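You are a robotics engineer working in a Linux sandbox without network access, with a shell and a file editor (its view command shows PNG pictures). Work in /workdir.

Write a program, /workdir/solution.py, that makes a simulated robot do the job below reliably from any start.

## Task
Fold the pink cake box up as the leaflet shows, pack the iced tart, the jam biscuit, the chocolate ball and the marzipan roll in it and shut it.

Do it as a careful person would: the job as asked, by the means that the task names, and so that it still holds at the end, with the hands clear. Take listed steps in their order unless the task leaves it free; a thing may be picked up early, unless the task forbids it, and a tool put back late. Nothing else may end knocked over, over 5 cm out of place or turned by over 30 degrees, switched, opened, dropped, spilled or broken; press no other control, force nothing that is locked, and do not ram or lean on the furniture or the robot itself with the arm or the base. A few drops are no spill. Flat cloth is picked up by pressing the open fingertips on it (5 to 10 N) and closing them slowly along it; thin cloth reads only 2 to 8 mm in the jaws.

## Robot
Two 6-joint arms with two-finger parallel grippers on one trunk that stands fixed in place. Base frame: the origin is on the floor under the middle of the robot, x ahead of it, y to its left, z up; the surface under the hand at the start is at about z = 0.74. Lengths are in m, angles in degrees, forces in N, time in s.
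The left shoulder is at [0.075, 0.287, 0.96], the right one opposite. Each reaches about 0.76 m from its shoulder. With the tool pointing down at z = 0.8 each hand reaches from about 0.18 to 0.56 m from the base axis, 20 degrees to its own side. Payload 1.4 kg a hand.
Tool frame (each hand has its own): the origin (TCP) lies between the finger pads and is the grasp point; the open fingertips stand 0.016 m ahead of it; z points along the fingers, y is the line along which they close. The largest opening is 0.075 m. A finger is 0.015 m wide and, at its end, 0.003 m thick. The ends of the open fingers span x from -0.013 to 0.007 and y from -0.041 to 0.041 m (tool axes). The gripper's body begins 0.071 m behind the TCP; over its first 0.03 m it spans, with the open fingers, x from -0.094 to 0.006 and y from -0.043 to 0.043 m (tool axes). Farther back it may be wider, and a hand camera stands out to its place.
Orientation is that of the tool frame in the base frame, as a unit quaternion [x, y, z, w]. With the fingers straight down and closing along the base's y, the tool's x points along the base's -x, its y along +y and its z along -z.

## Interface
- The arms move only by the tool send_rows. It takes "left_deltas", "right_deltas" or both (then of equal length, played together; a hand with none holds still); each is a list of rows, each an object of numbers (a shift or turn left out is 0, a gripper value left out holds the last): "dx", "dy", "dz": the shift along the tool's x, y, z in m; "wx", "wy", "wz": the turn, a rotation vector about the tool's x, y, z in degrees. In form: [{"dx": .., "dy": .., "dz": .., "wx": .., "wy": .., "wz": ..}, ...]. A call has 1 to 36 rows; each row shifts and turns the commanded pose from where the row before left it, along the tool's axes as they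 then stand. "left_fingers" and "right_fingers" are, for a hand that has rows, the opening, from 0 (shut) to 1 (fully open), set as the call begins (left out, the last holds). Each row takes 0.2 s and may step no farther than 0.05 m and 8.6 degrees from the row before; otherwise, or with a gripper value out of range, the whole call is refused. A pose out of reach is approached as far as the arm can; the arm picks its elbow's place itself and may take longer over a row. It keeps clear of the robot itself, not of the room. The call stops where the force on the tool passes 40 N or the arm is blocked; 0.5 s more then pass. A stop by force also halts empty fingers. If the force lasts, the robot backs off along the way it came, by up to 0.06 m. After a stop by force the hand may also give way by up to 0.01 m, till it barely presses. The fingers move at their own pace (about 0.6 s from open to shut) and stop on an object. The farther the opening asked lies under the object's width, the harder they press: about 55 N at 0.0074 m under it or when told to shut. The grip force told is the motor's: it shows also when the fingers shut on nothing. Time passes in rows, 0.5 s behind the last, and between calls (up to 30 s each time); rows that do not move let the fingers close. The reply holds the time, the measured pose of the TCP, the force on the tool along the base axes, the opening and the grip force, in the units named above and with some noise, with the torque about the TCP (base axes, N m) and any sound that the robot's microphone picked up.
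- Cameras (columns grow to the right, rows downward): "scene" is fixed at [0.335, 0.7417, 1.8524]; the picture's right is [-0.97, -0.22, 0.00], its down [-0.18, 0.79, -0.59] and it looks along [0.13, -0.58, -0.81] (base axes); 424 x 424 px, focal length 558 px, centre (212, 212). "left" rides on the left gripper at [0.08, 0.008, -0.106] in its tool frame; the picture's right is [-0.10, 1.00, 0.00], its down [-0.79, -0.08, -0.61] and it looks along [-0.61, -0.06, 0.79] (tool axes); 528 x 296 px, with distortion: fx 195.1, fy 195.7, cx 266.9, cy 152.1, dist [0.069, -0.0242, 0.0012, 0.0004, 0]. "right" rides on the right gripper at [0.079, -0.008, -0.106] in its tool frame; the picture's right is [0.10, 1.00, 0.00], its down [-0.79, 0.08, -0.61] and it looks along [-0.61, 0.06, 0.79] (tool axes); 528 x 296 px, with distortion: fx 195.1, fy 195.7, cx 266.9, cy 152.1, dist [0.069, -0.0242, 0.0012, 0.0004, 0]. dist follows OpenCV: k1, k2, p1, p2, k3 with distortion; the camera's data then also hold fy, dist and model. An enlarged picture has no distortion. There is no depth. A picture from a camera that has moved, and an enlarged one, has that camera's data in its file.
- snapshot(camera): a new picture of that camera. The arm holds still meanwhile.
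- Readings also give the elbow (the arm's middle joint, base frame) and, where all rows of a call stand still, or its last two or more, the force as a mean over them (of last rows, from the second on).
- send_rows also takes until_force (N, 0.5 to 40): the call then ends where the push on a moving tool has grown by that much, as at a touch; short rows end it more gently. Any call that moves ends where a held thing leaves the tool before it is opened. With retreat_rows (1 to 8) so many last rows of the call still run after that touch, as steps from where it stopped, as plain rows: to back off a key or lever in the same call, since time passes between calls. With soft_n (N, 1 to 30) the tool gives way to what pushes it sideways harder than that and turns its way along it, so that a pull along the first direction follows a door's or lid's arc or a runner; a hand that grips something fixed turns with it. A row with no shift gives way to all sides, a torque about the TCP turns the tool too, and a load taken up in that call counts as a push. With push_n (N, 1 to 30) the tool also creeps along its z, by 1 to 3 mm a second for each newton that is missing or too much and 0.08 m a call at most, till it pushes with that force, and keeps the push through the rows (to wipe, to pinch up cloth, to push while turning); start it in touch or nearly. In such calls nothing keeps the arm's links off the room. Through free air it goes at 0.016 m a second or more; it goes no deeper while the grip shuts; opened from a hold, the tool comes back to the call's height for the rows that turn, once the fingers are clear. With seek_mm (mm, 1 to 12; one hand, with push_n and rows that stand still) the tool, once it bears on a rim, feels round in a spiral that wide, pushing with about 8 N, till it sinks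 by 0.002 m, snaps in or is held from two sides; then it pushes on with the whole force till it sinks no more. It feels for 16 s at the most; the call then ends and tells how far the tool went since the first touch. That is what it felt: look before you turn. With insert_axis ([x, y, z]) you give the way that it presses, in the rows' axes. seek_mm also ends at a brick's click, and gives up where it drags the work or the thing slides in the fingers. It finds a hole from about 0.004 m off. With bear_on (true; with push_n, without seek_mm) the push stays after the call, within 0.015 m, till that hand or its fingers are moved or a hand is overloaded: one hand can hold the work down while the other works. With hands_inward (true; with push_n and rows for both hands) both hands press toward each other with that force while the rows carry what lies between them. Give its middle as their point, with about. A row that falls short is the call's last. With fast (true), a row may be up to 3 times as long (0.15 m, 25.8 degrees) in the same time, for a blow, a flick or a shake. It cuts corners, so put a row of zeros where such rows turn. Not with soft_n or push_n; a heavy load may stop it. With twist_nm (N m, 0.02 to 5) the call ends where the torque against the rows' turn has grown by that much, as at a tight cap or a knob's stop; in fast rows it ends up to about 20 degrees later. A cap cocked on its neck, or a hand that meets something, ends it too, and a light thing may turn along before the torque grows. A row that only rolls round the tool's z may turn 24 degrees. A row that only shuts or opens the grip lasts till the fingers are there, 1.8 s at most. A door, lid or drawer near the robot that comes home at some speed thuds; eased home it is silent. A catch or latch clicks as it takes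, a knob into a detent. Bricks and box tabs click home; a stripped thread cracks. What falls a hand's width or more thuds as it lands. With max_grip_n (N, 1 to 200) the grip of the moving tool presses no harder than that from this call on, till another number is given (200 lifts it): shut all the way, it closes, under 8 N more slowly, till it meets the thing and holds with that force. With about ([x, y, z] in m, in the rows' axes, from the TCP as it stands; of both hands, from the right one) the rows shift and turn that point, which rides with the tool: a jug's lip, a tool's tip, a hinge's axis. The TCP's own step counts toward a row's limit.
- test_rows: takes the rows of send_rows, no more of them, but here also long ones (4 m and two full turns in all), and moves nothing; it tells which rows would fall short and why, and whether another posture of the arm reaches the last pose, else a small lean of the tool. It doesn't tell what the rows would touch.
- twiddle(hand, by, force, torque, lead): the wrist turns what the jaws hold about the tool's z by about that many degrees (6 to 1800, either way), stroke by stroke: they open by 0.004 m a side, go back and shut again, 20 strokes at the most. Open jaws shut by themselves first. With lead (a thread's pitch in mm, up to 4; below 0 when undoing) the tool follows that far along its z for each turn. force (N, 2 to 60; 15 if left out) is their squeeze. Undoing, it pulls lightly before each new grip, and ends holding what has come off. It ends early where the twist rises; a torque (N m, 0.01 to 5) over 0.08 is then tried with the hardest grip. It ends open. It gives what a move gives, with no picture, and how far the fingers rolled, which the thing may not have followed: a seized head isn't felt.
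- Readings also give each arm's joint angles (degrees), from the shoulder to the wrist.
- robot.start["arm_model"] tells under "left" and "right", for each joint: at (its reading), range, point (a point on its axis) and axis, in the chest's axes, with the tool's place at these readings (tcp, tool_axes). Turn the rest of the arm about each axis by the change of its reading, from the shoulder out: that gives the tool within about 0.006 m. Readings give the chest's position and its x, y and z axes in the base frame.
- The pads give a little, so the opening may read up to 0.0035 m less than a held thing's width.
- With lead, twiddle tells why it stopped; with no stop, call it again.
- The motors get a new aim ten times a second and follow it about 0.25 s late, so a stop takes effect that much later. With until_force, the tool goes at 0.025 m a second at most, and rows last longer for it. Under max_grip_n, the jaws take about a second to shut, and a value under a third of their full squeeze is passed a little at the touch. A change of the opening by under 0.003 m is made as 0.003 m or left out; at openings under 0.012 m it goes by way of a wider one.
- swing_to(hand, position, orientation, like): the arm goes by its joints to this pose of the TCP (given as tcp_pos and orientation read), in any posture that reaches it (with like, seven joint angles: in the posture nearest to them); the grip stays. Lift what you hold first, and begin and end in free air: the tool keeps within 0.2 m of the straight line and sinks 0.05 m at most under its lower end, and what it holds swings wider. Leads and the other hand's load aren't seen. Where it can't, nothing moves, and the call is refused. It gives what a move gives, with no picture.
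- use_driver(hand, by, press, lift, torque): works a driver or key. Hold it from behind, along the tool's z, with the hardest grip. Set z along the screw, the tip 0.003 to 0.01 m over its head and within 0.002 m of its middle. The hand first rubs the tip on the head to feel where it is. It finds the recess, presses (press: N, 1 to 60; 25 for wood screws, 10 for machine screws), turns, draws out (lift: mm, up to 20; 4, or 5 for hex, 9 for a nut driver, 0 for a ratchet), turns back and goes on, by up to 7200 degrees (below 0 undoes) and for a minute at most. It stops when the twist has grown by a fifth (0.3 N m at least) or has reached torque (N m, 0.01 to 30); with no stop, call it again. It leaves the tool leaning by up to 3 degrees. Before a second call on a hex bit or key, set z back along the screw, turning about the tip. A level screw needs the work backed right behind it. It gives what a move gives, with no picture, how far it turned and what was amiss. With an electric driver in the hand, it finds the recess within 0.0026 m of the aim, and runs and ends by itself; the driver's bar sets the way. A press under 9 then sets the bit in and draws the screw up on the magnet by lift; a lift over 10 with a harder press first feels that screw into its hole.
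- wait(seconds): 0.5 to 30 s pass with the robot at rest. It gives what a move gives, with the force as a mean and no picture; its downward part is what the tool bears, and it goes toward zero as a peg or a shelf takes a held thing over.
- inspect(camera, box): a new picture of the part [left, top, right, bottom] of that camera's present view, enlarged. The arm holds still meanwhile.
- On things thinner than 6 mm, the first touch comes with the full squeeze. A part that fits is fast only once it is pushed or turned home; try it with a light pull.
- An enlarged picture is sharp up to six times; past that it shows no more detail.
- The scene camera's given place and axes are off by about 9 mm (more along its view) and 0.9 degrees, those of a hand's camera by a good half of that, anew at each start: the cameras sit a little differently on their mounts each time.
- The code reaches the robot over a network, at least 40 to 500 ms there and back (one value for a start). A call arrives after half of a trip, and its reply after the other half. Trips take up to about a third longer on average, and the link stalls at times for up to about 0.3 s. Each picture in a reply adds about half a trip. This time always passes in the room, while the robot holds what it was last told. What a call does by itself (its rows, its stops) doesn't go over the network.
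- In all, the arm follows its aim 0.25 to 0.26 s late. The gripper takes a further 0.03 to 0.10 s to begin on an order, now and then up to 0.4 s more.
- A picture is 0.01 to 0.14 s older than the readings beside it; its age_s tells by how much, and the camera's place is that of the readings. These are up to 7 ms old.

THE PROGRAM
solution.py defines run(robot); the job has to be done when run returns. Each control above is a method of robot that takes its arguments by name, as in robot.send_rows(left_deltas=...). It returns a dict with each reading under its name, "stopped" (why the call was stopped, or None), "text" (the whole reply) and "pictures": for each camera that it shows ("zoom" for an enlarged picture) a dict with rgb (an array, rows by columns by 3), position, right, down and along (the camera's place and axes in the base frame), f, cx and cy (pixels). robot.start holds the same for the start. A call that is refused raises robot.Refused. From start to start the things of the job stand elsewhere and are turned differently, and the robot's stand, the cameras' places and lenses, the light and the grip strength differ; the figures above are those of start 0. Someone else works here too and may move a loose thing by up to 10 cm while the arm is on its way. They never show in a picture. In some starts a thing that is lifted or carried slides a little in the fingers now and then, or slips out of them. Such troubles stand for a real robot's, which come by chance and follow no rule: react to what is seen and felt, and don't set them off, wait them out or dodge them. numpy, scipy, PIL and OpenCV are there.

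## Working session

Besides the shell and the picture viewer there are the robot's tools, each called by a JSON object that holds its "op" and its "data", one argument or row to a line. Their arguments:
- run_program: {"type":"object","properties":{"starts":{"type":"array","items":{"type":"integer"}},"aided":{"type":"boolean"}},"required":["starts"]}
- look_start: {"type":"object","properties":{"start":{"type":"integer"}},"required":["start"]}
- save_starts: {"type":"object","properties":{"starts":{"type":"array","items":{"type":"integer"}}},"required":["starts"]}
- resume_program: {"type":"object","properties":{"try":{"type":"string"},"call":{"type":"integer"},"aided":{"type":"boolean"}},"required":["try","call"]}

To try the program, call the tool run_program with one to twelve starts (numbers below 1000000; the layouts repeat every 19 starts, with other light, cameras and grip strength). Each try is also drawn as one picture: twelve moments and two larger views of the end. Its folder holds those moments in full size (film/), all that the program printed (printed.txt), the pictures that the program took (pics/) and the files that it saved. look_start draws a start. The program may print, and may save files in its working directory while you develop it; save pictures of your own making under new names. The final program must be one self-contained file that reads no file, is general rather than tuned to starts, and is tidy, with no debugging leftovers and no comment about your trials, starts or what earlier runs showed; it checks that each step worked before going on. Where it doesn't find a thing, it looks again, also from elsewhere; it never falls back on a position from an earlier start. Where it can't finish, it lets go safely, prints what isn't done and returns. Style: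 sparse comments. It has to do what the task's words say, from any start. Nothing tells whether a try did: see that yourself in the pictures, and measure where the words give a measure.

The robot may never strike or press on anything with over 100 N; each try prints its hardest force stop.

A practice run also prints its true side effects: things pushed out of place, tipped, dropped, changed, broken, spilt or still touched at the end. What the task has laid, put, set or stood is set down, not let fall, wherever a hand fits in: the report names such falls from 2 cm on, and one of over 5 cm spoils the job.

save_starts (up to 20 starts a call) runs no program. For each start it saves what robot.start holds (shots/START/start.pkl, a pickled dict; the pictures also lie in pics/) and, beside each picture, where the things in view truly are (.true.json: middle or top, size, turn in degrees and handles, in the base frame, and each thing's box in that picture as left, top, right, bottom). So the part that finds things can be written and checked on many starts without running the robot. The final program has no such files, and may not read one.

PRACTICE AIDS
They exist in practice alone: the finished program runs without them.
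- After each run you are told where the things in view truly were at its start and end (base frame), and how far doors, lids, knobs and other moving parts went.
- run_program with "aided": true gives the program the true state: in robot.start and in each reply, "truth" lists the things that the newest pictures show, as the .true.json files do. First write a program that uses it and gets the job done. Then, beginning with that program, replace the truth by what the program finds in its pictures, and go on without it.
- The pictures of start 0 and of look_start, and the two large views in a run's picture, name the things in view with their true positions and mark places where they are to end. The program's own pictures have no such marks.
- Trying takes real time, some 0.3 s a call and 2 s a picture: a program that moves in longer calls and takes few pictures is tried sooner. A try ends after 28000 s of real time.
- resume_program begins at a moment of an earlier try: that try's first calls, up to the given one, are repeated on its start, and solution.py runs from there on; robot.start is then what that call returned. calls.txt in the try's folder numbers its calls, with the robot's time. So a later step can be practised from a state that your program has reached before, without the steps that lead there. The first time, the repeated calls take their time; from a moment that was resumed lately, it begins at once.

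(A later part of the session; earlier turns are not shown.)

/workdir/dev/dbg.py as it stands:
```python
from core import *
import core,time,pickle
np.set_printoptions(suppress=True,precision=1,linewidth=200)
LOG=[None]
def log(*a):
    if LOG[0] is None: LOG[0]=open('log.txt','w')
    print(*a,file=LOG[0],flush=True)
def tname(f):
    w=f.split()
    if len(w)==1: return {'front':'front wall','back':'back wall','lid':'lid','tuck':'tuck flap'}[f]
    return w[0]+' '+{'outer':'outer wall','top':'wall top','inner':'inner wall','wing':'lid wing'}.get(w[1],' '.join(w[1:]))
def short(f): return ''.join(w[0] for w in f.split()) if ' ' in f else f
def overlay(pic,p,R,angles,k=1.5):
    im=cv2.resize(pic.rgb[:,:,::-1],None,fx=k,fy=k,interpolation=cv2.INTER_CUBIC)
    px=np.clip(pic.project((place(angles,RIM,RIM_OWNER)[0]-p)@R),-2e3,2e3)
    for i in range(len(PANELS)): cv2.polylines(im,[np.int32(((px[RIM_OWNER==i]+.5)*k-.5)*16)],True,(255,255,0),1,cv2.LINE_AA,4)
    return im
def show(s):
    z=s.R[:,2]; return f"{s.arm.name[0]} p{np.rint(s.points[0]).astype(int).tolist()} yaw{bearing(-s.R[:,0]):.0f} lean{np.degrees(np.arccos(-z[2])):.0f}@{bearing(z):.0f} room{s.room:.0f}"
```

```bash
cd /workdir; ls; wc -l src/*.py dev/harness.py; cat solution.py; cat dev/harness.py
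```

```text
bak
dev
lay.py
lay2.py
lg.sh
m.png
mont.py
pics
runs
shots
solution.py
src
start0
tmp
  215 src/a_geometry.py
  164 src/b_vision.py
  299 src/c_rig.py
  101 src/d_hands.py
  334 src/e_fold.py
   68 src/f_pack.py
  179 src/g_shut.py
   75 src/h_job.py
  103 dev/harness.py
 1538 total
import sys; sys.path.insert(0,'/workdir/dev')
from harness import *
@guard
def run(robot):
    drive(robot)
from dbg import *
import traceback,os,copy
class Wrap:
    def __init__(s,robot): s._r=robot; s.start=robot.start; s.Refused=robot.Refused; s.n=0; s.truth={}; s.seen=[]; s.t=0; s.lastpics={}; s.eat(robot.start)
    def eat(s,r):
        if 'truth' in r:
            s.seen=[t['name'].replace('pink cake box ','') for t in r['truth']]
            for n,t in zip(s.seen,r['truth']): s.truth[n]=t
        if 'right' in r.get('pictures',{}): s.lastpic=r['pictures']['right']
        s.lastpics.update(r.get('pictures',{}))
        s.t=r.get('t',s.t); return r
    def __getattr__(s,k):
        f=getattr(s._r,k)
        def g(**kw):
            s.n+=1; r=s.eat(f(**kw))
            if k not in('snapshot','inspect'):
                ex=[l[:210] for l in r['text'].split('\n') if not l.startswith(('left_','right_','t:','chest','left joints','right joints','stops so','stopped: None','stopped: no'))]
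                if ex: log('  #',s.n,ex)
            return r
        return g
def dev(Base):
    class Dev(Base):
        verbose=True
        def note(s,tag,arm=None,at=O):
            if not s.verbose: return
            r=s.robot
            if arm is not None and r.truth and s.last!=r.n: r.snapshot(camera=arm.name)
            a=' '.join(f"{short(f)}={r.truth[tname(f)]['now']:.0f}({s.angle(f):.0f})" for f in FLAPS if tname(f) in r.seen and (abs(r.truth[tname(f)]['now'])>2 or abs(s.angle(f))>2) and not (abs(s.angle(f)-89)<2.5 and abs(r.truth[tname(f)]['now']-89.5)<3))
            b=r.truth.get('pink cake box')
            log(f'{r.n} {r.t:.0f}s {tag}',*([arm.name[0],s.where(arm,at),'f',s.push(arm),f'w{arm.width:.0f}',*(['e',arm.strain()] if s.errs else [])] if arm else []),'|',a,'|',*([np.array([b['centre'][0]*1e3,b['centre'][1]*1e3,wrap(b['yaw']+90)]).astype(int),f"tilt{b['tilt']}"*(b['tilt']>0)] if b else []),np.rint(s.state[BOX]).astype(int))
        last=-1; errs=False; clicks=0
        def judge(s,arm,pic,*a):
            p0=s.where(arm); before=copy.deepcopy({k:v for k,v in s.__dict__.items() if k in('state','covariance','left','right','arms','fixed')})
            t0=time.process_time(); ok=Base.judge(s,arm,pic,*a); r=s.robot; s.last=r.n; d=np.linalg.norm(s.where(arm)-p0); b=s.best
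            T={f:r.truth[tname(f)]['now'] for f in FLAPS if tname(f) in r.seen}
            off=[f"{short(f)}={T[f]:.0f}({s.angle(f):.0f})" for f in T if abs(T[f]-s.angle(f))>7]
            if not ok or d>10 or b.inliers<45 or b.spill>0.015 or b.surprise>30 or off: log(f'  look#{r.n} {arm.name[0]} ok={ok} shift {d:.0f} n{b.inliers} sp{b.spill:.3f} bare{b.bare:.2f} su{b.surprise:.0f} {time.process_time()-t0:.1f}s',*off)
            os.makedirs('ov',exist_ok=True); cv2.imwrite(f'ov/{r.n:03d}.jpg',overlay(pic,*s.view(arm,b.state),b.state[ANGLES]))
            pickle.dump((before,arm.name,r.lastpics[arm.name],a,T),open(f'ov/{r.n:03d}.pkl','wb'))
            return ok
        def choose_pair(s,*a):
            w,p=Base.choose_pair(s,*a); log('  pair',show(w),'|',show(p),np.rint(s.note_pair)); return w,p
        def snapshot(s,arm):
            s.pic=Base.snapshot(s,arm); return s.pic
        def ck(s,name):
            d={k:v for k,v in s.__dict__.items() if k not in('robot','pic','sight','shots','best')}
            pickle.dump((d,s.robot.n,s.robot.truth),open(f'ck_{name}.pkl','wb')); log(f'== ck {name} call {s.robot.n} t {s.robot.t}')
        def film(s,size=450,p=None):
            c=s.scene0; d=(box_frame(s.state)[0]+[0,0,50] if p is None else p)-c.position; u,v=c.project(d@c.axes); r=c.focal[0]*size/2/(d@c.axes[:,2])
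            u,v=np.clip([u,v],r,424-r); z=s.robot.inspect(camera='scene',box=[float(x) for x in(u-r,v-r,u+r,v+r)])['pictures']['zoom']
            os.makedirs('ov',exist_ok=True); cv2.imwrite(f'ov/{s.robot.n:03d}z.jpg',z['rgb'][:,:,::-1])
        def zoom(s,arm,at=O,r=45):
            p,A=arm.camera_mount(s.state); u,v=s.pic0.project((at-p)@A)
            u,v=np.clip(u,r,528-r),np.clip(v,r,296-r); z=s.robot.inspect(camera=arm.name,box=[float(x) for x in(u-r,v-r,u+r,v+r)])['pictures']['zoom']
            os.makedirs('ov',exist_ok=True); cv2.imwrite(f'ov/{s.robot.n:03d}h.jpg',z['rgb'][:,:,::-1])
        def peek(s,arm,point,r=30,flat=None):
            p,A=s.view(arm); u,v=s.pic0.project((point-p)@A)
            u,v=np.clip(u,r,528-r),np.clip(v,r,296-r); z=s.robot.inspect(camera=arm.name,box=[float(x) for x in(u-r,v-r,u+r,v+r)])['pictures']['zoom']
            os.makedirs('ov',exist_ok=True); cv2.imwrite(f'ov/{s.robot.n:03d}p.jpg',z['rgb'][:,:,::-1])
            if flat:
                zp=Picture(z); wide=s.pic; A2=A@(wide.axes.T@zp.axes); k=12
                gu,gv=np.meshgrid(np.arange(-flat*k,flat*k)/k,np.arange(-15*k,15*k)/k)
                P=np.stack([point[0]+gu,point[1]-gv,0*gu+point[2]],-1); px=zp.project((P-p)@A2).astype(np.float32)
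                im=cv2.remap(z['rgb'][:,:,::-1],px[...,0],px[...,1],cv2.INTER_LINEAR)
                for m in range(-14,15,2): cv2.line(im,(0,(15-m)*k),(10+10*(m%10==0),(15-m)*k),(255,0,0))
                for m in range(-flat,flat,2): cv2.line(im,((flat+m)*k,0),((flat+m)*k,10+10*(m%10==0)),(255,0,0))
                cv2.imwrite(f'ov/{s.robot.n:03d}f.jpg',im)
        pic0=Picture(pickle.load(open('/workdir/shots/0/start.pkl','rb'))['pictures']['left'])
    def make(robot,ck=None):
        w=Wrap(robot)
        if ck is None:
            g=Dev(w); g.scene0=Picture(robot.start['pictures']['scene']); return g
        g=Dev.__new__(Dev); d,w.n,w.truth=pickle.load(open(ck,'rb')); g.__dict__.update(d); g.robot=w
        for a in g.arms:
            if not hasattr(a,'sent'): a.sent=a.command; a.sag=np.zeros(6); a.drag=np.zeros(6)
        return g
    return make
def guard(f):
    def run(robot):
        try: f(robot)
        except Exception: log(traceback.format_exc()[-700:])
    return run
def truth_sight(g,name):
    pic=g.snapshot(g.right); T=g.robot.truth
    for n in CAKES:
        if n in T and n not in g.packed: g.cakes[n]=(np.array(T[n]['centre'])*1e3,T[n]['yaw']+90 if 'roll' in n else None)
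    g.shots.append(dict(name=name,data=g.robot.lastpic,cam=g.right.camera(g.state),pose=g.pose(g.right),w=g.right.width,truth={n:T[n] for n in CAKES if n in T}))
    pickle.dump(g.shots,open('cakes.pkl','wb'))

def drive(robot,ck=None,until=None,truth_cakes=True,cls=None):
    g=dev(cls or Job)(robot,ck); g.shots=[]
    if truth_cakes: g.sight=lambda n:truth_sight(g,n)
    first=0 if ck is None else Job.STEPS.index(os.path.basename(ck)[3:-4])+1
    for step in Job.STEPS[first:]:
        try: getattr(g,step)()
        except Exception:
            log(traceback.format_exc()[-500:]); print('FAILED in',step); g.film(); return g
        if step=='pack' and g.robot.truth:
            T=g.robot.truth; b=T['pink cake box']; B=rot(Z,b['yaw']+90)
            log('  ',*[f"{n[:5]} {(np.array(T[n]['centre'])-b['centre'])*1e3@B} t{T[n]['tilt']}" for n in g.packed])
        g.ck(step)
        if step==until: break
    return g
```

```bash
cd /workdir; cat src/a_geometry.py src/b_vision.py
```

```text
"""Folds the roll-end cake box, packs the four cakes and shuts it. Lengths are in mm, angles in degrees."""
from collections import namedtuple
from itertools import product

import cv2
import numpy as np
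from scipy.ndimage import gaussian_filter1d, map_coordinates
from scipy.spatial.distance import cdist
from scipy.spatial.transform import Rotation

X, Y, Z = np.eye(3)
O = np.zeros(3)
DOWN = np.diag([-1.0, 1.0, -1.0])
TABLE = 740.0


class Failure(Exception):
    pass


def vec(*values):
    return np.array(values, float)


def unit(v):
    return np.asarray(v, float) / np.linalg.norm(v)


def turn(rotvec):
    return cv2.Rodrigues(np.radians(np.asarray(rotvec, float)))[0]


def rot(axis, angle):
    return turn(unit(axis) * angle)


def rotvec(R):
    return np.degrees(Rotation.from_matrix(R).as_rotvec())


def heading(angle):
    return rot(Z, angle) @ X


def bearing(v):
    return np.degrees(np.arctan2(v[1], v[0]))


def wrap(angle, period=360):
    return (angle + period / 2) % period - period / 2


# ---------------------------------------------------------------- arm kinematics; a pose is (fingertips, tool axes)

TIP = vec(0, 0, 16)
JOINT_RANGE = np.array([[-148, 173], [-88, 118], [32, 175], [-88, 88], [2, 178], [-118, 118]], float)
JOINT_STIFFNESS = vec(80, 80, 80, 10, 10, 10) * 1000
JOINT_DRAG = vec(0.1, 0.35, 0.28, 0.17, 0.17, 0.17)
UPPER_ARM, FOREARM, ELBOW_BEND, REACH = 264.0, 252.3, np.radians(13.77), 507.0


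def shoulder(side):
    return vec(60, 300 * side, 960)


def inverse(side, tip, R, reach=np.inf):
    wrist = tip - 43.8 * R[:, 0] - 182.4 * R[:, 2] - shoulder(side)
    out = heading(bearing(wrist))
    z = R[:, 2]
    pitch = np.arctan2(z @ out, z[2]) % (2 * np.pi)
    r, h = wrist @ out - 20 - 74 * np.sin(pitch), wrist[2] - 74 * np.cos(pitch)
    r = min(r, np.sqrt(reach ** 2 - h * h))
    c = (r * r + h * h - UPPER_ARM ** 2 - FOREARM ** 2) / (2 * UPPER_ARM * FOREARM)
    elbow = np.arccos(np.clip(c, -1, 1))
    q2 = np.arctan2(r, h) - np.arctan2(FOREARM * np.sin(elbow), UPPER_ARM + FOREARM * np.cos(elbow))
    q3 = elbow + ELBOW_BEND
    x = out * np.cos(pitch) - Z * np.sin(pitch)
    roll = np.arctan2(np.cross(x, R[:, 0]) @ z, x @ R[:, 0])
    lean = np.arcsin(np.clip(z @ np.cross(Z, out), -1, 1))
    return np.degrees([-side * np.arctan2(out[1], out[0]), q2, q3, pitch - q2 - q3,
                       np.pi / 2 + side * lean, -side * roll])


def links(side, joints):
    """The pose, and a point on each joint's axis and that axis."""
    q = np.radians(joints)
    out = heading(-side * joints[0])
    across = vec(-out[1], out[0], 0)
    link = lambda a: out * np.sin(a) + Z * np.cos(a)
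    pitch = q[1] + q[2] + q[3]
    p2 = shoulder(side) + 20 * out
    p3 = p2 + UPPER_ARM * link(q[1])
    p4 = p3 + FOREARM * link(q[1] + q[2] - ELBOW_BEND)
    p5 = p4 + 74 * link(pitch)
    lean = side * (q[4] - np.pi / 2)
    x0, z = link(pitch + np.pi / 2), link(pitch) * np.cos(lean) + across * np.sin(lean)
    x = rot(z, -side * joints[5]) @ x0
    points = np.array([shoulder(side), p2, p3, p4, p5, p5])
    axes = np.array([-side * Z, across, across, across, -side * x0, -side * z])
    return p5 + 43.8 * x + 182.4 * z, np.c_[x, np.cross(z, x), z], points, axes


def forward(side, joints):
    return links(side, joints)[:2]


def jacobian(side, joints):
    tip, _, points, axes = links(side, joints)
    return np.c_[np.cross(axes, tip - points), axes].T


def within_reach(side, tip, R):
    """The pose, drawn in toward the shoulder and turned as far as the joints' ranges call for."""
    return forward(side, np.clip(inverse(side, tip, R, 504), JOINT_RANGE[:, 0] + 2, JOINT_RANGE[:, 1] - 2))


def joint_margin(joints):
    return min(np.min(joints - JOINT_RANGE[:, 0]), np.min(JOINT_RANGE[:, 1] - joints))


HAND_BALLS = np.array([[-50, 0, -155], [-80, 54, -84], [-80, -54, -84], [85, 0, -134], [15, 0, -120],
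                       [-12, 55, -55], [-12, -55, -55], [0, 30, -10], [0, -30, -10]], float)
BALL_RADII = vec(50, 20, 20, 36, 22, 28, 24, 22, 14, 14, 14, 8, 12, 12, 8, 8)


def arm_balls(side, joints):
    """The centres of balls that cover the arm from the elbow on."""
    tip, R, (_, _, elbow, wrist, hub, _), axes = links(side, joints)
    motor = 75 * side * axes[4]
    return np.r_[np.linspace(elbow, wrist, 4), [(wrist + hub) / 2 + motor, hub + motor, hub], tip + HAND_BALLS @ R.T]


def hand_distance(points, opening):
    """How far points, given in the tool's axes from the fingertips, are from the fingers, gripper and camera."""
    x, y, height = points[:, 0], np.abs(points[:, 1]), -points[:, 2]
    fingers = np.max([x - 7, 0.6 * (-x - 7 - 1.4 * height), opening / 2 - y, y - opening / 2 - 2.5 - 0.3 * height,
                      -height, height - 63], 0)
    body = np.max([x - 7, -x - 94, y - 40 - 0.27 * opening, 63 - height], 0)
    return np.min([fingers, body, np.linalg.norm(points - [80, 0, -130], axis=1) - 30], 0)


# ---------------------------------------------------------------- the box; x points to the lid, y to the left

CARD = 1.5
HALF_DEPTH, HALF_WIDTH, HEIGHT = 58.5, 90.8, 52.0
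EAR = [(60, 88.5), (60, 138.5), (64.5, 142.5), (93, 142.5), (106.5, 118), (109, 88.5)]
WING = [(112.5, 82.4), (114.5, 91), (120, 100), (133, 112), (146, 120), (158, 125.5), (202.5, 125.5), (217.5, 82.4)]


def mirrored(half):
    return half + [(x, -y) for x, y in half[::-1]]


def scaled(outline, sx, sy):
    return [(x * sx, y * sy) for x, y in outline]


# Each panel: its parent, a point on its crease, the crease's axis and its outline on the flat blank.
PANELS = {
    'floor': (None, O, X, mirrored([(-58.5, 90.8), (58.5, 90.8)])),
    'front': ('floor', -58.5 * X, Y, mirrored([(-100.2, 3), (-103, 7.4), (-110.5, 10.5), (-110.5, 88.5), (-58.5, 88.5)])),
    'back': ('floor', 58.5 * X, -Y, mirrored([(58.5, 88.5), (110.7, 88.5)])),
    'lid': ('back', 110.7 * X, -Y, mirrored([(110.7, 82.4), (223.5, 82.4)])),
    'tuck': ('lid', 223.5 * X, -Y, mirrored([(223.5, 78), (247, 78), (256, 76), (263, 71), (267.5, 64), (269.5, 55)])),
}
for _name, _s in (('left', 1), ('right', -1)):
    for _part, _parent, _y, _outline in (
            ('outer', 'floor', 90.8, [(-58.5, 90.8), (-58.5, 142.8), (58.5, 142.8), (58.5, 90.8)]),
            ('top', _name + ' outer', 142.8, [(-55.5, 142.8), (-55.5, 147.6), (55.5, 147.6), (55.5, 142.8)]),
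            ('inner', _name + ' top', 147.6, [(-55.5, 147.6), (-52.7, 197.2), (52.7, 197.2), (55.5, 147.6)]),
            ('front ear', 'front', 88.5, scaled(EAR, -1, 1)),
            ('back ear', 'back', 88.5, EAR),
            ('wing', 'lid', 82.4, WING)):
        PANELS[f'{_name} {_part}'] = (_parent, _y * _s * Y, _s * X, scaled(_outline, 1, _s))
FLAPS = list(PANELS)[1:]


def panel_frames(angles):
    """Where each panel's flat coordinates lie in the box's frame, for the angles of FLAPS."""
    frames = {'floor': (CARD / 2 * Z, np.eye(3))}
    for name, angle in zip(FLAPS, angles):
        parent, point, axis, _ = PANELS[name]
        (o, R), Q = frames[parent], turn(axis * angle)
        frames[name] = (o + R @ (point - Q @ point), R @ Q)
    return frames


def rim_points(step):
    points, tangents, owners = [], [], []
    for i, (_, _, _, outline) in enumerate(PANELS.values()):
        corners = np.c_[outline, np.zeros(len(outline))]
        for a, b in zip(corners, np.roll(corners, -1, 0)):
            n = int(np.ceil(np.linalg.norm(b - a) / step))
            points += [a + (b - a) * k / n for k in range(n)]
            tangents += [(b - a) / n] * n
            owners += [i] * n
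    return np.array(points), np.array(tangents), np.array(owners)


def face_points(step):
    grid = np.mgrid[-110:270:step, -192:197:step].reshape(2, -1).T.astype(float)
    inside = [(x, y, 0, i) for i, panel in enumerate(PANELS.values()) for x, y in grid
              if cv2.pointPolygonTest(np.float32(panel[3]), (x, y), True) > 1]
    return np.array(inside)[:, :3], np.array(inside)[:, 3].astype(int)


RIM, RIM_STEP, RIM_OWNER = rim_points(5)
FACE, FACE_OWNER = face_points(16)


def place(angles, points, owners):
    origins, axes = map(np.array, zip(*panel_frames(angles).values()))
    return origins[owners] + np.einsum('nij,nj->ni', axes[owners], points), axes[owners]


# ---------------------------------------------------------------- pictures

class Picture:
    def __init__(self, data):
        self.rgb = np.asarray(data['rgb'])
        self.position = np.array(data['position']) * 1000
        self.axes = Rotation.from_matrix(np.c_[data['right'], data['down'], data['along']]).as_matrix()
        self.focal = vec(data['f'], data.get('fy', data['f']))
        self.centre = vec(data['cx'], data['cy']) - 0.5
        self.distortion = np.array(data.get('dist', [0] * 5), float)
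        self.smooth = cv2.GaussianBlur(self.rgb.astype(np.float32), (0, 0), 0.7)
        logs = np.log(self.smooth + 8)
        self.pinkness = 0.6 * logs[..., 0] + logs[..., 2] - 1.6 * logs[..., 1]
        self.brightness = self.smooth.max(2)
        self.dark = self.brightness < 0.45 * np.percentile(self.brightness, 75)
        reddish = (logs[..., 0] > logs[..., 1] + 0.15) & (self.brightness > 45)
        candidates = self.pinkness[reddish & (self.pinkness > 0.12) & (self.brightness > 90)]
        self.pinkness -= np.median(candidates) if len(candidates) > 500 else 0.25
        self.pink = reddish & (self.pinkness > -0.11)
        self.evidence = np.where(self.pink, 1, np.where(self.dark, 0, -1)).astype(np.int8)

    def project(self, points):
        """Pixels of points given in the camera's axes."""
        xy = points[..., :2] / np.maximum(points[..., 2:], 2)
        r2 = np.minimum(np.sum(xy * xy, -1, keepdims=True), 3)
        k1, k2, p1, p2, _ = self.distortion
        xy = xy * (1 + k1 * r2 + k2 * r2 * r2 + 2 * (xy @ [p2, p1])[..., None] * (r2 < 3)) + r2 * [p2, p1]
        return self.centre + self.focal * xy

    def rays(self, pixels):
        K = np.array([[self.focal[0], 0, self.centre[0]], [0, self.focal[1], self.centre[1]], [0, 0, 1]])
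        xy = cv2.undistortPoints(np.asarray(pixels, float).reshape(-1, 1, 2), K, self.distortion).reshape(-1, 2)
        return np.c_[xy, np.ones(len(xy))]

    def holds(self, pixels, border=0):
        return np.all((pixels >= border) & (pixels <= np.array(self.rgb.shape[1::-1]) - 1 - border), -1)

    def lookup(self, image, pixels):
        """The image's value at each pixel, 0 outside of it."""
        inside = self.holds(pixels)
        u, v = np.moveaxis(np.rint(pixels * inside[..., None]).astype(int), -1, 0)
        return image[v, u] * inside

    def silhouette(self, position, axes, angles):
        pixels = self.project((place(angles, RIM, RIM_OWNER)[0] - position) @ axes)
        pixels = np.int32(np.clip(pixels, -2e4, 2e4) * 8)
        mask = np.zeros(self.rgb.shape[:2], np.uint8)
        for i in range(len(PANELS)):
            cv2.fillPoly(mask, [pixels[RIM_OWNER == i]], 1, shift=3)
        return mask

    def agreement(self, position, axes, angles):
        return int(np.sum(self.evidence * self.silhouette(position, axes, angles)))

    def match_outline(self, position, axes, angles, span):
        """The rim points on the box's silhouette, with the pixel and normal of the pink edge nearest to each."""
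        points, frames = place(angles, RIM + RIM_STEP / 2, RIM_OWNER)
        facing = np.sign(np.sum(frames[:, :, 2] * (position - points), 1))[:, None]
        points = points + facing * frames[:, :, 2] * CARD / 2
        pixels = self.project((points - position) @ axes)
        ahead = points + 0.2 * np.einsum('nij,nj->ni', frames, RIM_STEP)
        normals = (self.project((ahead - position) @ axes) - pixels)[:, ::-1] * [-1, 1]
        normals /= np.linalg.norm(normals, axis=1, keepdims=True) + 1e-9
        mask = self.silhouette(position, axes, angles).astype(int)
        side = self.lookup(mask, pixels - 3.5 * normals) - self.lookup(mask, pixels + 3.5 * normals)
        use = np.flatnonzero((side != 0) & self.holds(pixels, 5) & ((points - position) @ axes[:, 2] > 40))
        pixels, normals = pixels[use], normals[use] * side[use, None]
        offsets = np.arange(-span - 3, span + 3.1, 0.5)
        where = np.moveaxis(pixels[:, None] + offsets[:, None] * normals[:, None], -1, 0)[::-1]
        pinkness = map_coordinates(self.pinkness, where, order=1, mode='nearest')
        brightness = map_coordinates(self.brightness, where, order=1, mode='nearest')
        slope = -2 * gaussian_filter1d(pinkness, 2, order=1, axis=1)
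        usable = (np.roll(brightness, -6, 1) > 0.6 * np.roll(brightness, 6, 1)) & (np.roll(pinkness, 6, 1) > -0.13)
        usable[:, :6] = usable[:, -6:] = False
        best = np.argmax(slope * usable * np.exp(-0.35 * (offsets / span) ** 2), 1).clip(1, len(offsets) - 2)
        rows = np.arange(len(use))
        a, b, c = (slope[rows, best + k] for k in (-1, 0, 1))
        shift = offsets[best] + np.clip(0.25 * (a - c) / np.minimum(a - 2 * b + c, -1e-9), -0.5, 0.5)
        found = (b > 0.035) & usable[rows, best]
        local = (RIM + RIM_STEP / 2 + facing * Z * CARD / 2)[use][found]
        return local, RIM_OWNER[use][found], (pixels + shift[:, None] * normals)[found], normals[found]

    def fingertips(self, expected):
        """The pixels where the flanks of the two open fingers meet, or None against a busy background."""
        grey = cv2.GaussianBlur(self.rgb.astype(np.float32).max(2), (0, 0), 0.5)
        tips = []
        for u0, v0 in np.rint(expected).astype(int):
            patch = grey[v0 - 22:v0 + 45, u0 - 35:u0 + 36]
            finger, ground = np.percentile(patch[-12:], 10), np.median(patch[:15])
            labels = cv2.connectedComponents(np.uint8(patch < finger + 0.45 * (ground - finger)))[1]
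            if not labels[-1].any():
                return None
            blob = labels == np.bincount(labels[-1][labels[-1] > 0]).argmax()
            top = np.flatnonzero(blob.any(1))[0]
            if not 2 <= top <= 42:
                return None
            rows, flanks = np.arange(top + 4, top + 20), []
            for row in rows:
                columns = np.flatnonzero(blob[row])
                if columns[0] < 5 or columns[-1] > 65:
                    return None
                for column, way in ((columns[0], -1), (columns[-1], 1)):
                    profile = patch[row, column + way * np.arange(-2, 5)]
                    low, high = min(profile[:3].min(), patch[row, columns].min() + 15), profile[-2:].mean()
                    below = np.flatnonzero(profile[:-1] < (low + high) / 2)
                    if len(below) == 0 or high - low < 25:
                        return None
                    k = below[-1]
                    part = ((low + high) / 2 - profile[k]) / max(profile[k + 1] - profile[k], 1e-3)
                    flanks.append(column + way * (k - 2 + part))
            flanks = np.reshape(flanks, (-1, 2))
            slopes, starts = np.polyfit(rows, flanks, 1)
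            if np.std(rows[:, None] * slopes + starts - flanks, 0).max() > 0.5:
                return None
            row = (7 - (starts[1] - starts[0])) / (slopes[1] - slopes[0])
            tips.append((u0 - 35 + np.mean(slopes * row + starts), v0 - 22 + row))
        return np.array(tips)


def fit_box(picture, position, axes, angles, covariance, spans):
    """Corrects the camera's pose in the box's frame and the flaps' angles, whose joint covariance is given.
    Returns the correction, its covariance and how many rim points agree with it."""
    prior = np.linalg.inv(covariance)
    change, information, inliers = np.zeros(len(prior)), prior, 0
    for span in spans:
        p, R, a = position + change[:3], turn(change[3:6]) @ axes, angles + change[6:]
        local, owners, pixels, normals = picture.match_outline(p, R, a, span)
        if len(local) < 12:
            return change, np.linalg.inv(information), 0

        def misfit(d):
            points = place(angles + d[6:], local, owners)[0] - position - d[:3]
            return np.sum((picture.project(points @ turn(d[3:6]) @ axes) - pixels) * normals, 1)

        error = misfit(change)
        J = np.array([(misfit(change + 0.01 * e) - error) / 0.01 for e in np.eye(len(prior))]).T
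        error, origin = error - J @ change, change
        for k in range(10):
            weights = 0.4 / (1 + ((error + J @ change) / max(0.8, span / 3 * 0.75 ** k)) ** 2)
            information = J.T @ (J * weights[:, None]) + prior
            change = -np.linalg.solve(information, J.T @ (weights * error))
        inliers = int(np.sum(np.abs(misfit(change)) < 1.3))
        if span <= 6 and np.abs(J @ (change - origin)).max() < 0.5:
            break
    return change, np.linalg.inv(information), inliers


def search_box(views, angles, centre, reach, yaws):
    """The box poses (x, y, yaw) around centre that best cover the pink in views of (picture, position, axes)."""
    points = place(angles, FACE, FACE_OWNER)[0]
    shifts = np.mgrid[-reach:reach + 1:12, -reach:reach + 1:12, 0:1].reshape(3, -1).T + vec(*centre[:2], TABLE)
    best = []
    for yaw in yaws:
        score = 0
        for picture, position, axes in views:
            worth = cv2.GaussianBlur(np.where(picture.evidence < 0, -2, picture.evidence).astype(np.float32), (0, 0), 3)
            seen = np.float32((shifts - position) @ axes)[:, None] + np.float32(points @ rot(Z, yaw).T @ axes)
            score = score + picture.lookup(worth, picture.project(seen)).sum(1)
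        best.append((score.max(), *shifts[score.argmax(), :2], yaw))
    best = np.array(best)
    peaks = (best[:, 0] >= np.roll(best[:, 0], 1)) & (best[:, 0] >= np.roll(best[:, 0], -1))
    return best[peaks][np.argsort(-best[peaks, 0])][:3, 1:]
```

```bash
cd /workdir; cat src/c_rig.py src/d_hands.py
```

```text
# ---------------------------------------------------------------- the robot and what it knows

BOX, ANGLES = slice(0, 3), slice(3, 3 + len(FLAPS))
Fit = namedtuple('Fit', 'score inliers spill bare surprise state covariance')
FINGER_APEXES = np.array([[3, -38.75, -2.3], [3, 38.75, -2.3]])


class Arm:
    def __init__(self, name, start):
        self.name, self.side = name, 1 if name == 'left' else -1
        first = ANGLES.stop + (12 if self.side < 0 else 0)
        self.offsets, self.mount_errors = slice(first, first + 6), slice(first + 6, first + 12)
        self.read(start)
        self.command = self.sent = self.reading
        self.sag, self.drag = np.zeros(6), np.zeros(6)
        self.looked_from = self.joints
        self.calibrations = 0
        (tip, R), picture = self.reading, Picture(start['pictures'][name])
        self.mount = R.T @ (picture.position - tip), R.T @ picture.axes

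    def read(self, reply):
        R = Rotation.from_quat(reply[self.name + '_orientation']).as_matrix()
        self.reading = np.array(reply[self.name + '_tcp_pos']) * 1000 + R @ TIP, R
        self.joints = inverse(self.side, *self.reading)
        self.width = reply[self.name + '_width'] * 1000

    def lead(self, pose):
        """Takes a pose as the next command; returns what to send so that sag and friction are made up for."""
        joints = inverse(self.side, *pose, REACH)
        self.drag = np.clip(self.drag + (joints - inverse(self.side, *self.command, REACH)) / 2, -JOINT_DRAG, JOINT_DRAG)
        self.command = pose
        return forward(self.side, np.clip(joints + self.sag + self.drag, JOINT_RANGE[:, 0] + 1, JOINT_RANGE[:, 1] - 1))

    def strain(self):
        return inverse(self.side, *self.sent) - self.joints - self.sag - self.drag

    def camera_mount(self, state):
        errors = state[self.mount_errors]
        return self.mount[0] + errors[:3], turn(errors[3:]) @ self.mount[1]

    def camera(self, state):
        tip, R = forward(self.side, self.joints + state[self.offsets])
        position, axes = self.camera_mount(state)
        return tip + R @ position, R @ axes


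def box_frame(state):
    return vec(state[0], state[1], TABLE), rot(Z, state[2])


def assume(state, covariance, index, value, doubt):
    state[index] = value
    covariance[index, :] = covariance[:, index] = 0
    covariance[index, index] = doubt ** 2


def linearise(function, state, indices):
    value = function(state)
    J = np.zeros((len(value), len(state)))
    for i in indices:
        J[:, i] = (function(state + 0.01 * np.eye(len(state))[i]) - value) / 0.01
    return J


def rows_between(start, goal, step, swing):
    """Rows that take the fingertips straight to the goal, each with the pose it ends in."""
    (tip0, R0), (tip1, R1) = start, goal
    w = rotvec(R0.T @ R1)
    n = max(1, int(np.ceil(max(np.linalg.norm(tip1 - tip0) / step, np.linalg.norm(w) / swing))))
    poses = [(tip0 + (tip1 - tip0) * k / n, R0 @ turn(w * k / n)) for k in range(n + 1)]
    rows = []
    for (a, A), (b, B) in zip(poses, poses[1:]):
        shift = A.T @ (b - B @ TIP - a + A @ TIP) / 1000
        rows.append((dict(zip(('dx', 'dy', 'dz', 'wx', 'wy', 'wz'), map(float, (*shift, *w / n)))), (b, B)))
    return rows


class Rig:
    """Keeps one Kalman estimate of the box's pose, its flaps' angles and each arm's joint and camera errors."""

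    def __init__(self, robot):
        self.robot = robot
        self.left, self.right = self.arms = [Arm(name, robot.start) for name in ('left', 'right')]
        self.state = np.zeros(ANGLES.stop + 24)
        arm_errors = [1.2, 1.2, 1.2, 1.8, 1.8, 1.8, 4, 4, 4, 0.35, 0.35, 0.35]
        self.covariance = np.diag(vec(100, 100, 30, *[0.05] * len(FLAPS), *arm_errors * 2) ** 2)
        self.stopped, self.clicks, self.fixed = None, 0, set()

    def angle(self, flap):
        return self.state[ANGLES][FLAPS.index(flap)]

    def doubt(self, flap):
        return np.sqrt(np.diag(self.covariance)[ANGLES][FLAPS.index(flap)])

    def expect(self, flap, angle, doubt):
        assume(self.state, self.covariance, ANGLES.start + FLAPS.index(flap), angle, doubt)

    def loosen(self, shift, yaw):
        self.covariance[BOX, BOX] += np.diag([shift, shift, yaw]) ** 2

    def angles(self, shape):
        return [shape.get(flap, angle) for flap, angle in zip(FLAPS, self.state[ANGLES])]

    def on(self, panel, point, shape=None):
        """Where a point of the flat blank lies in the box's frame, as it's folded now or with some other angles."""
        o, R = panel_frames(self.angles(shape or {}))[panel]
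        return o + R @ point

    def to_world(self, point, R):
        o, B = box_frame(self.state)
        return o + B @ point, B @ R

    def pose(self, arm):
        """Where the fingertips truly are, in the base frame."""
        return forward(arm.side, arm.joints + self.state[arm.offsets])

    def where(self, arm, at=O):
        (o, B), (tip, R) = box_frame(self.state), self.pose(arm)
        return B.T @ (tip + R @ at - o)

    def aim_world(self, arm, point, R, force=O, at=O):
        """The command that brings the tool's point `at` there and lets it push with that force."""
        joints = inverse(arm.side, point - R @ at, R)
        torques = jacobian(arm.side, joints).T @ np.r_[force, np.cross(R @ at, force)]
        return forward(arm.side, joints - self.state[arm.offsets] + np.degrees(torques / JOINT_STIFFNESS))

    def aim(self, arm, point, R, force=O, at=O):
        return self.aim_world(arm, *self.to_world(point, R), box_frame(self.state)[1] @ force, at)

    def push(self, arm):
        """The force that the joints' deflection tells of, in the box's axes."""
        weights = 1 / vec(6, 8, 7, 0.7, 0.7, 0.7)
        torques = JOINT_STIFFNESS * np.radians(arm.strain())
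        J = jacobian(arm.side, arm.joints)[:3]
        return box_frame(self.state)[1].T @ np.linalg.lstsq(J.T * weights[:, None], weights * torques, rcond=None)[0]

    def take(self, reply):
        for arm in self.arms:
            arm.read(reply)
        self.stopped = reply['stopped'] or ('out of reach' if 'out of reach' in reply['text'] else None)
        self.clicks += reply['text'].count('click')
        return reply

    def run(self, paths, step=25, swing=7.5, openings=None, pause=0, **options):
        """Plays the arms' lists of commands together; tells whether they ran to their end."""
        plans = {}
        for arm, path in paths.items():
            plans[arm], path = [], [arm.lead(pose) for pose in path]
            for start, goal in zip([arm.sent] + path, path or [arm.sent]):
                plans[arm] += rows_between(start, goal, step, swing)
        length = max(map(len, plans.values())) + pause
        for first in range(0, length, 36):
            arguments = dict(options)
            for arm, plan in plans.items():
                plan += [({'dx': 0.0}, plan[-1][1])] * (length - len(plan))
                arguments[arm.name + '_deltas'] = [row for row, _ in plan[first:first + 36]]
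                arm.sent = plan[first:first + 36][-1][1]
            for arm, opening in (openings or {}).items():
                arguments[arm.name + '_fingers'] = float(np.clip(opening / 75, 0, 1))
            self.take(self.robot.send_rows(**arguments))
            if self.stopped:
                for arm in plans:
                    arm.command = arm.sent = arm.reading
                return False
        return True

    def move(self, arm, *path, opening=None, **options):
        return self.run({arm: list(path)}, openings=None if opening is None else {arm: opening}, **options)

    def wait(self, seconds):
        self.take(self.robot.wait(seconds=seconds))

    def transit(self, arm, goal, height):
        """Commands that rise to a height over the table, swing over by the joints and come down on the goal."""
        def raised(tip, R):
            overhang = max(0, np.max(BALL_RADII[7:] - HAND_BALLS @ R[2]))
            return within_reach(arm.side, vec(*tip[:2], max(tip[2], TABLE + height + overhang)), R)

        ends = [raised(*arm.command), raised(*goal)]
        first, last = (inverse(arm.side, *pose) for pose in ends)
        path = [ends[0]]
        n = int(np.ceil(max(np.abs(last - first).max() / 14, np.linalg.norm(ends[1][0] - ends[0][0]) / 70, 1)))
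        path += [raised(*forward(arm.side, first + (last - first) * k / n)) for k in range(1, n + 1)]
        return [pose for before, pose in zip([arm.command] + path, path + [goal])
                if np.linalg.norm(pose[0] - before[0]) + np.linalg.norm(pose[1] - before[1]) > 1e-3]

    def snapshot(self, arm):
        picture = Picture(self.robot.snapshot(camera=arm.name)['pictures'][arm.name])
        R = picture.axes @ arm.mount[1].T
        arm.joints = inverse(arm.side, picture.position - R @ arm.mount[0], R)
        moved = np.minimum(np.abs(arm.joints - arm.looked_from) / 25, 1)
        self.covariance[arm.offsets, arm.offsets] += np.diag(0.04 * moved + 0.002)
        arm.looked_from = arm.joints
        if not self.stopped:
            arm.sag = np.clip(arm.sag + arm.strain(), -2, 2)
        if arm.width > 74 and arm.calibrations < 4:
            self.calibrate(arm, picture)
        return picture

    def update(self, function, indices, value, doubt, gate):
        """Corrects the estimate by a measured value of a function of it, unless that is too far off."""
        J = linearise(function, self.state, indices)
        spread, surprise = J @ self.covariance @ J.T + doubt ** 2 * np.eye(len(J)), value - function(self.state)
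        if surprise @ np.linalg.solve(spread, surprise) > gate:
            return False
        gain = self.covariance @ J.T @ np.linalg.inv(spread)
        self.state = self.state + gain @ surprise
        self.covariance = self.covariance - gain @ J @ self.covariance
        return True

    def feel_table(self, arm, at, height):
        """Learns from a light touch at a known height."""
        def level(state):
            tip, R = forward(arm.side, arm.joints + state[arm.offsets])
            return (tip + R @ at)[2:] - TABLE

        self.note(f'touch {level(self.state)[0] - height:.1f}')
        self.update(level, np.r_[arm.offsets], height, 1, 30)

    def calibrate(self, arm, picture):
        """Learns how the camera sits from where it sees the open fingertips."""
        def apexes(state):
            position, axes = arm.camera_mount(state)
            return picture.project((FINGER_APEXES - position) @ axes).ravel()

        seen = picture.fingertips(picture.project((FINGER_APEXES - arm.mount[0]) @ arm.mount[1]))
        if seen is not None:
            arm.calibrations += self.update(apexes, np.r_[arm.mount_errors], seen.ravel(), 0.8, 20)

    def view(self, arm, state=None):
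        """The camera's pose in the box's frame."""
        state = self.state if state is None else state
        (o, B), (position, axes) = box_frame(state), arm.camera(state)
        return B.T @ (position - o), B.T @ axes

    def fit(self, arm, picture, state, covariance, spans=(20, 12, 6, 4, 3, 3)):
        """Corrects an estimate by a picture and rates the result."""
        position, axes = self.view(arm, state)

        def seen(other):
            p, R = self.view(arm, other)
            return np.r_[p - position, rotvec(R @ axes.T), other[ANGLES] - state[ANGLES]]

        J = linearise(seen, state, np.r_[BOX, ANGLES, arm.offsets, arm.mount_errors])
        spread = J @ covariance @ J.T + np.diag(np.r_[[0.3] * 3, [0.1] * 3, [0.01] * len(FLAPS)]) ** 2
        change, left, inliers = fit_box(picture, position, axes, state[ANGLES], spread, spans)
        mask = picture.silhouette(position + change[:3], turn(change[3:6]) @ axes, state[ANGLES] + change[6:])
        core = cv2.erode(mask, np.ones((5, 5), np.uint8)) > 0
        around = cv2.dilate(mask, np.ones((41, 41), np.uint8)) > cv2.dilate(mask, np.ones((7, 7), np.uint8))
        pink = max(np.sum(picture.pink & core), 1)
        spill, bare = np.sum(picture.pink & around) / pink, np.sum((picture.evidence < 0) & core) / pink
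        surprise = change @ np.linalg.solve(spread, change)
        gain = covariance @ J.T @ np.linalg.inv(spread)
        return Fit(inliers + np.sum(picture.evidence * mask, dtype=int) / 25 - surprise / 2, inliers, spill, bare, surprise,
                   state + gain @ change, covariance - gain @ (spread - left) @ gain.T)

    def search(self, arm, picture, reach, yaws, scene=None):
        """Fits for a box that may lie anywhere around, its free flaps in doubt."""
        views = [(picture, *arm.camera(self.state))] + ([(scene, scene.position, scene.axes)] if scene else [])
        fits = []
        for pose in search_box(views, self.state[ANGLES], self.state[BOX], reach, yaws):
            state, covariance = self.state.copy(), self.covariance + np.diag(self.play(6)) ** 2
            for i in range(3):
                assume(state, covariance, i, pose[i], (20, 20, 8)[i])
            fit = self.fit(arm, picture, state, covariance, (30, 20, 12, 6, 4, 3, 3))
            o, B = box_frame(fit.state)
            extra = scene.agreement(B.T @ (scene.position - o), B.T @ scene.axes, fit.state[ANGLES]) / 25 if scene else 0
            fits.append(fit._replace(score=fit.score + extra - 15))
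        return fits

    def play(self, degrees):
        """A doubt for each entry of the state that is the angle of a bent flap which nothing holds."""
        doubts = np.zeros(len(self.state))
        doubts[ANGLES] = [degrees * (abs(self.angle(flap)) > 4 and flap not in self.fixed) for flap in FLAPS]
        return doubts

    def adopt(self, fits):
        self.best = best = max(fits, key=lambda fit: fit.score)
        if best.inliers < 25 or best.spill > 0.06:
            return False
        self.state, self.covariance = best.state, best.covariance
        return True

    def look(self, arm, flap=None, angles=(None,), doubt=5):
        """Updates the estimate from a new picture, trying each of several angles for a flap."""
        return self.judge(arm, self.snapshot(arm), flap, angles, doubt)

    def judge(self, arm, picture, flap, angles, doubt):
        self.covariance += np.diag(self.play(1)) ** 2
        fits = []
        for angle in angles:
            state, covariance = self.state.copy(), self.covariance.copy()
            if flap:
                assume(state, covariance, ANGLES.start + FLAPS.index(flap), angle, doubt)
            fits.append(self.fit(arm, picture, state, covariance))
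        best = max(fits, key=lambda fit: fit.score)
        if best.inliers < 45 or best.spill > 0.015 or best.surprise > 30:
            fits += self.search(arm, picture, 132, self.state[2] + np.arange(-48, 49, 6))
        return self.adopt(fits)
# ---------------------------------------------------------------- moves; poses are in the box's frame unless named otherwise

FREE_NEAR, FREE_FAR, FREE_RIGHT = 180, 628, 32


def hand(yaw, toward=X, lean=0):
    """Tool axes, fingers down: the camera behind the heading yaw, the tips swung by lean toward a direction."""
    return rot(np.cross(toward, Z), lean) @ rot(Z, yaw) @ DOWN


def pad(R, direction, opening=75):
    """The tool's point at the end of the finger pad that lies toward a direction."""
    return np.sign(R[:, 1] @ direction) * opening / 2 * Y


def lower_corner(R):
    return np.clip(-60 * R[2, 0], -5, 5) * X


def astride(inward, camera_side, skew=0):
    """Tool axes, on the flat blank, with a pad on each face of the card and the fingers pointing inward."""
    return rot(Z, skew) @ np.c_[camera_side, np.cross(inward, camera_side), inward]


def family(flap):
    return [flap] + [name for child, panel in PANELS.items() if panel[0] == flap for name in family(child)]


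class Hands(Rig):
    def note(self, *a):
        pass

    def rim(self):
        return place(self.state[ANGLES], RIM, RIM_OWNER)[0]

    def held(self, panel, point, R, shape=None):
        """The pose of a hand that holds a panel at a point of the flat blank."""
        o, F = panel_frames(self.angles(shape or {}))[panel]
        return o + F @ point, F @ R

    def go(self, arm, *poses, force=O, at=O, **options):
        return self.move(arm, *[self.aim(arm, *pose, force, at) for pose in poses], **options)

    def travel(self, arm, goal, opening):
        height = max(self.rim()[:, 2].max(), 40) + 30
        return self.move(arm, *self.transit(arm, goal, height), opening=opening, step=40, swing=8.2)

    def park(self, arm):
        self.travel(arm, (vec(300, 460 if arm is self.left else -300, 950), DOWN), None)

    def hover(self, arm, point, R, *guesses, at=O):
        """Goes to a pose by the box with open fingers and checks from there where the box is."""
        for _ in range(3):
            self.travel(arm, self.aim(arm, point, R, at=at), 75)
            if not self.look(arm, *guesses):
                raise Failure('the box is lost from sight')
            if np.linalg.norm(self.where(arm, at) - point) < 15:
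                return
        raise Failure(f'the {arm.name} hand does not get to the box')

    def pin(self, arm, spot, R, force=12):
        """Holds the card down with the shut fingers."""
        at = lower_corner(R)
        self.hover(arm, spot - 95 * R[:, 2], R, at=at)
        self.go(arm, (spot - 85 * R[:, 2], R), at=at, opening=0, pause=1)
        self.go(arm, (spot - 13 * R[:, 2], R), at=at, step=20)
        touch, pressed = (self.aim(arm, spot + CARD * Z, R, -f * Z, at)[0] for f in (0, force))
        force *= 132 / max(132, np.linalg.norm(pressed - touch))
        self.go(arm, (spot + CARD * Z, R), at=at, step=5)
        self.move(arm, *[self.aim(arm, spot + CARD * Z, R, -f * force * Z, at) for f in (0.33, 0.67, 1)], step=12)

    def withdraw(self, arm, distance=85, opening=None):
        """Lets off any push and draws the hand back along its fingers."""
        tip, R = self.pose(arm)
        back = within_reach(arm.side, *self.aim_world(arm, tip - distance * R[:, 2], R))
        self.move(arm, self.aim_world(arm, tip, R), back, opening=opening)

    def in_free_area(self, x, y, yaw):
        """The nearest pose at which the box keeps off the robot, the tray and the leaflet."""
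        reach = self.rim() @ rot(Z, yaw).T
        x = max(min(x, FREE_FAR - reach[:, 0].max()), FREE_NEAR - reach[:, 0].min())
        return vec(x, max(y, FREE_RIGHT - reach[:, 1].min()), yaw)

    def carry(self, arm, pose, goal, force=O):
        """Takes the box along to a pose (x, y, yaw) with a hand that holds it."""
        start, path = self.state[BOX].copy(), []
        for share in np.linspace(0, 1, 2 + int(abs(goal[2] - start[2]) / 12)):
            self.state[BOX] = self.in_free_area(*(start + share * (goal - start)))
            path.append(self.aim(arm, *pose, force))
        self.move(arm, *path, step=14, swing=5, pause=1)
        self.loosen(5, 3)

    def drag(self, goal, force=6):
        """Slides the flat blank's middle to a place (x, y)."""
        arm, R = self.left, hand(-self.state[2])
        self.pin(arm, O, R, force)
        spot, shift = self.where(arm) * [1, 1, 0] + CARD * Z, np.r_[goal - self.state[:2], 0]
        self.state[:2] = goal
        self.go(arm, (spot, R), force=force * (0.8 * box_frame(self.state)[1].T @ unit(shift) - Z), step=12, pause=1)
        self.withdraw(arm)
        self.loosen(10, 5)
```

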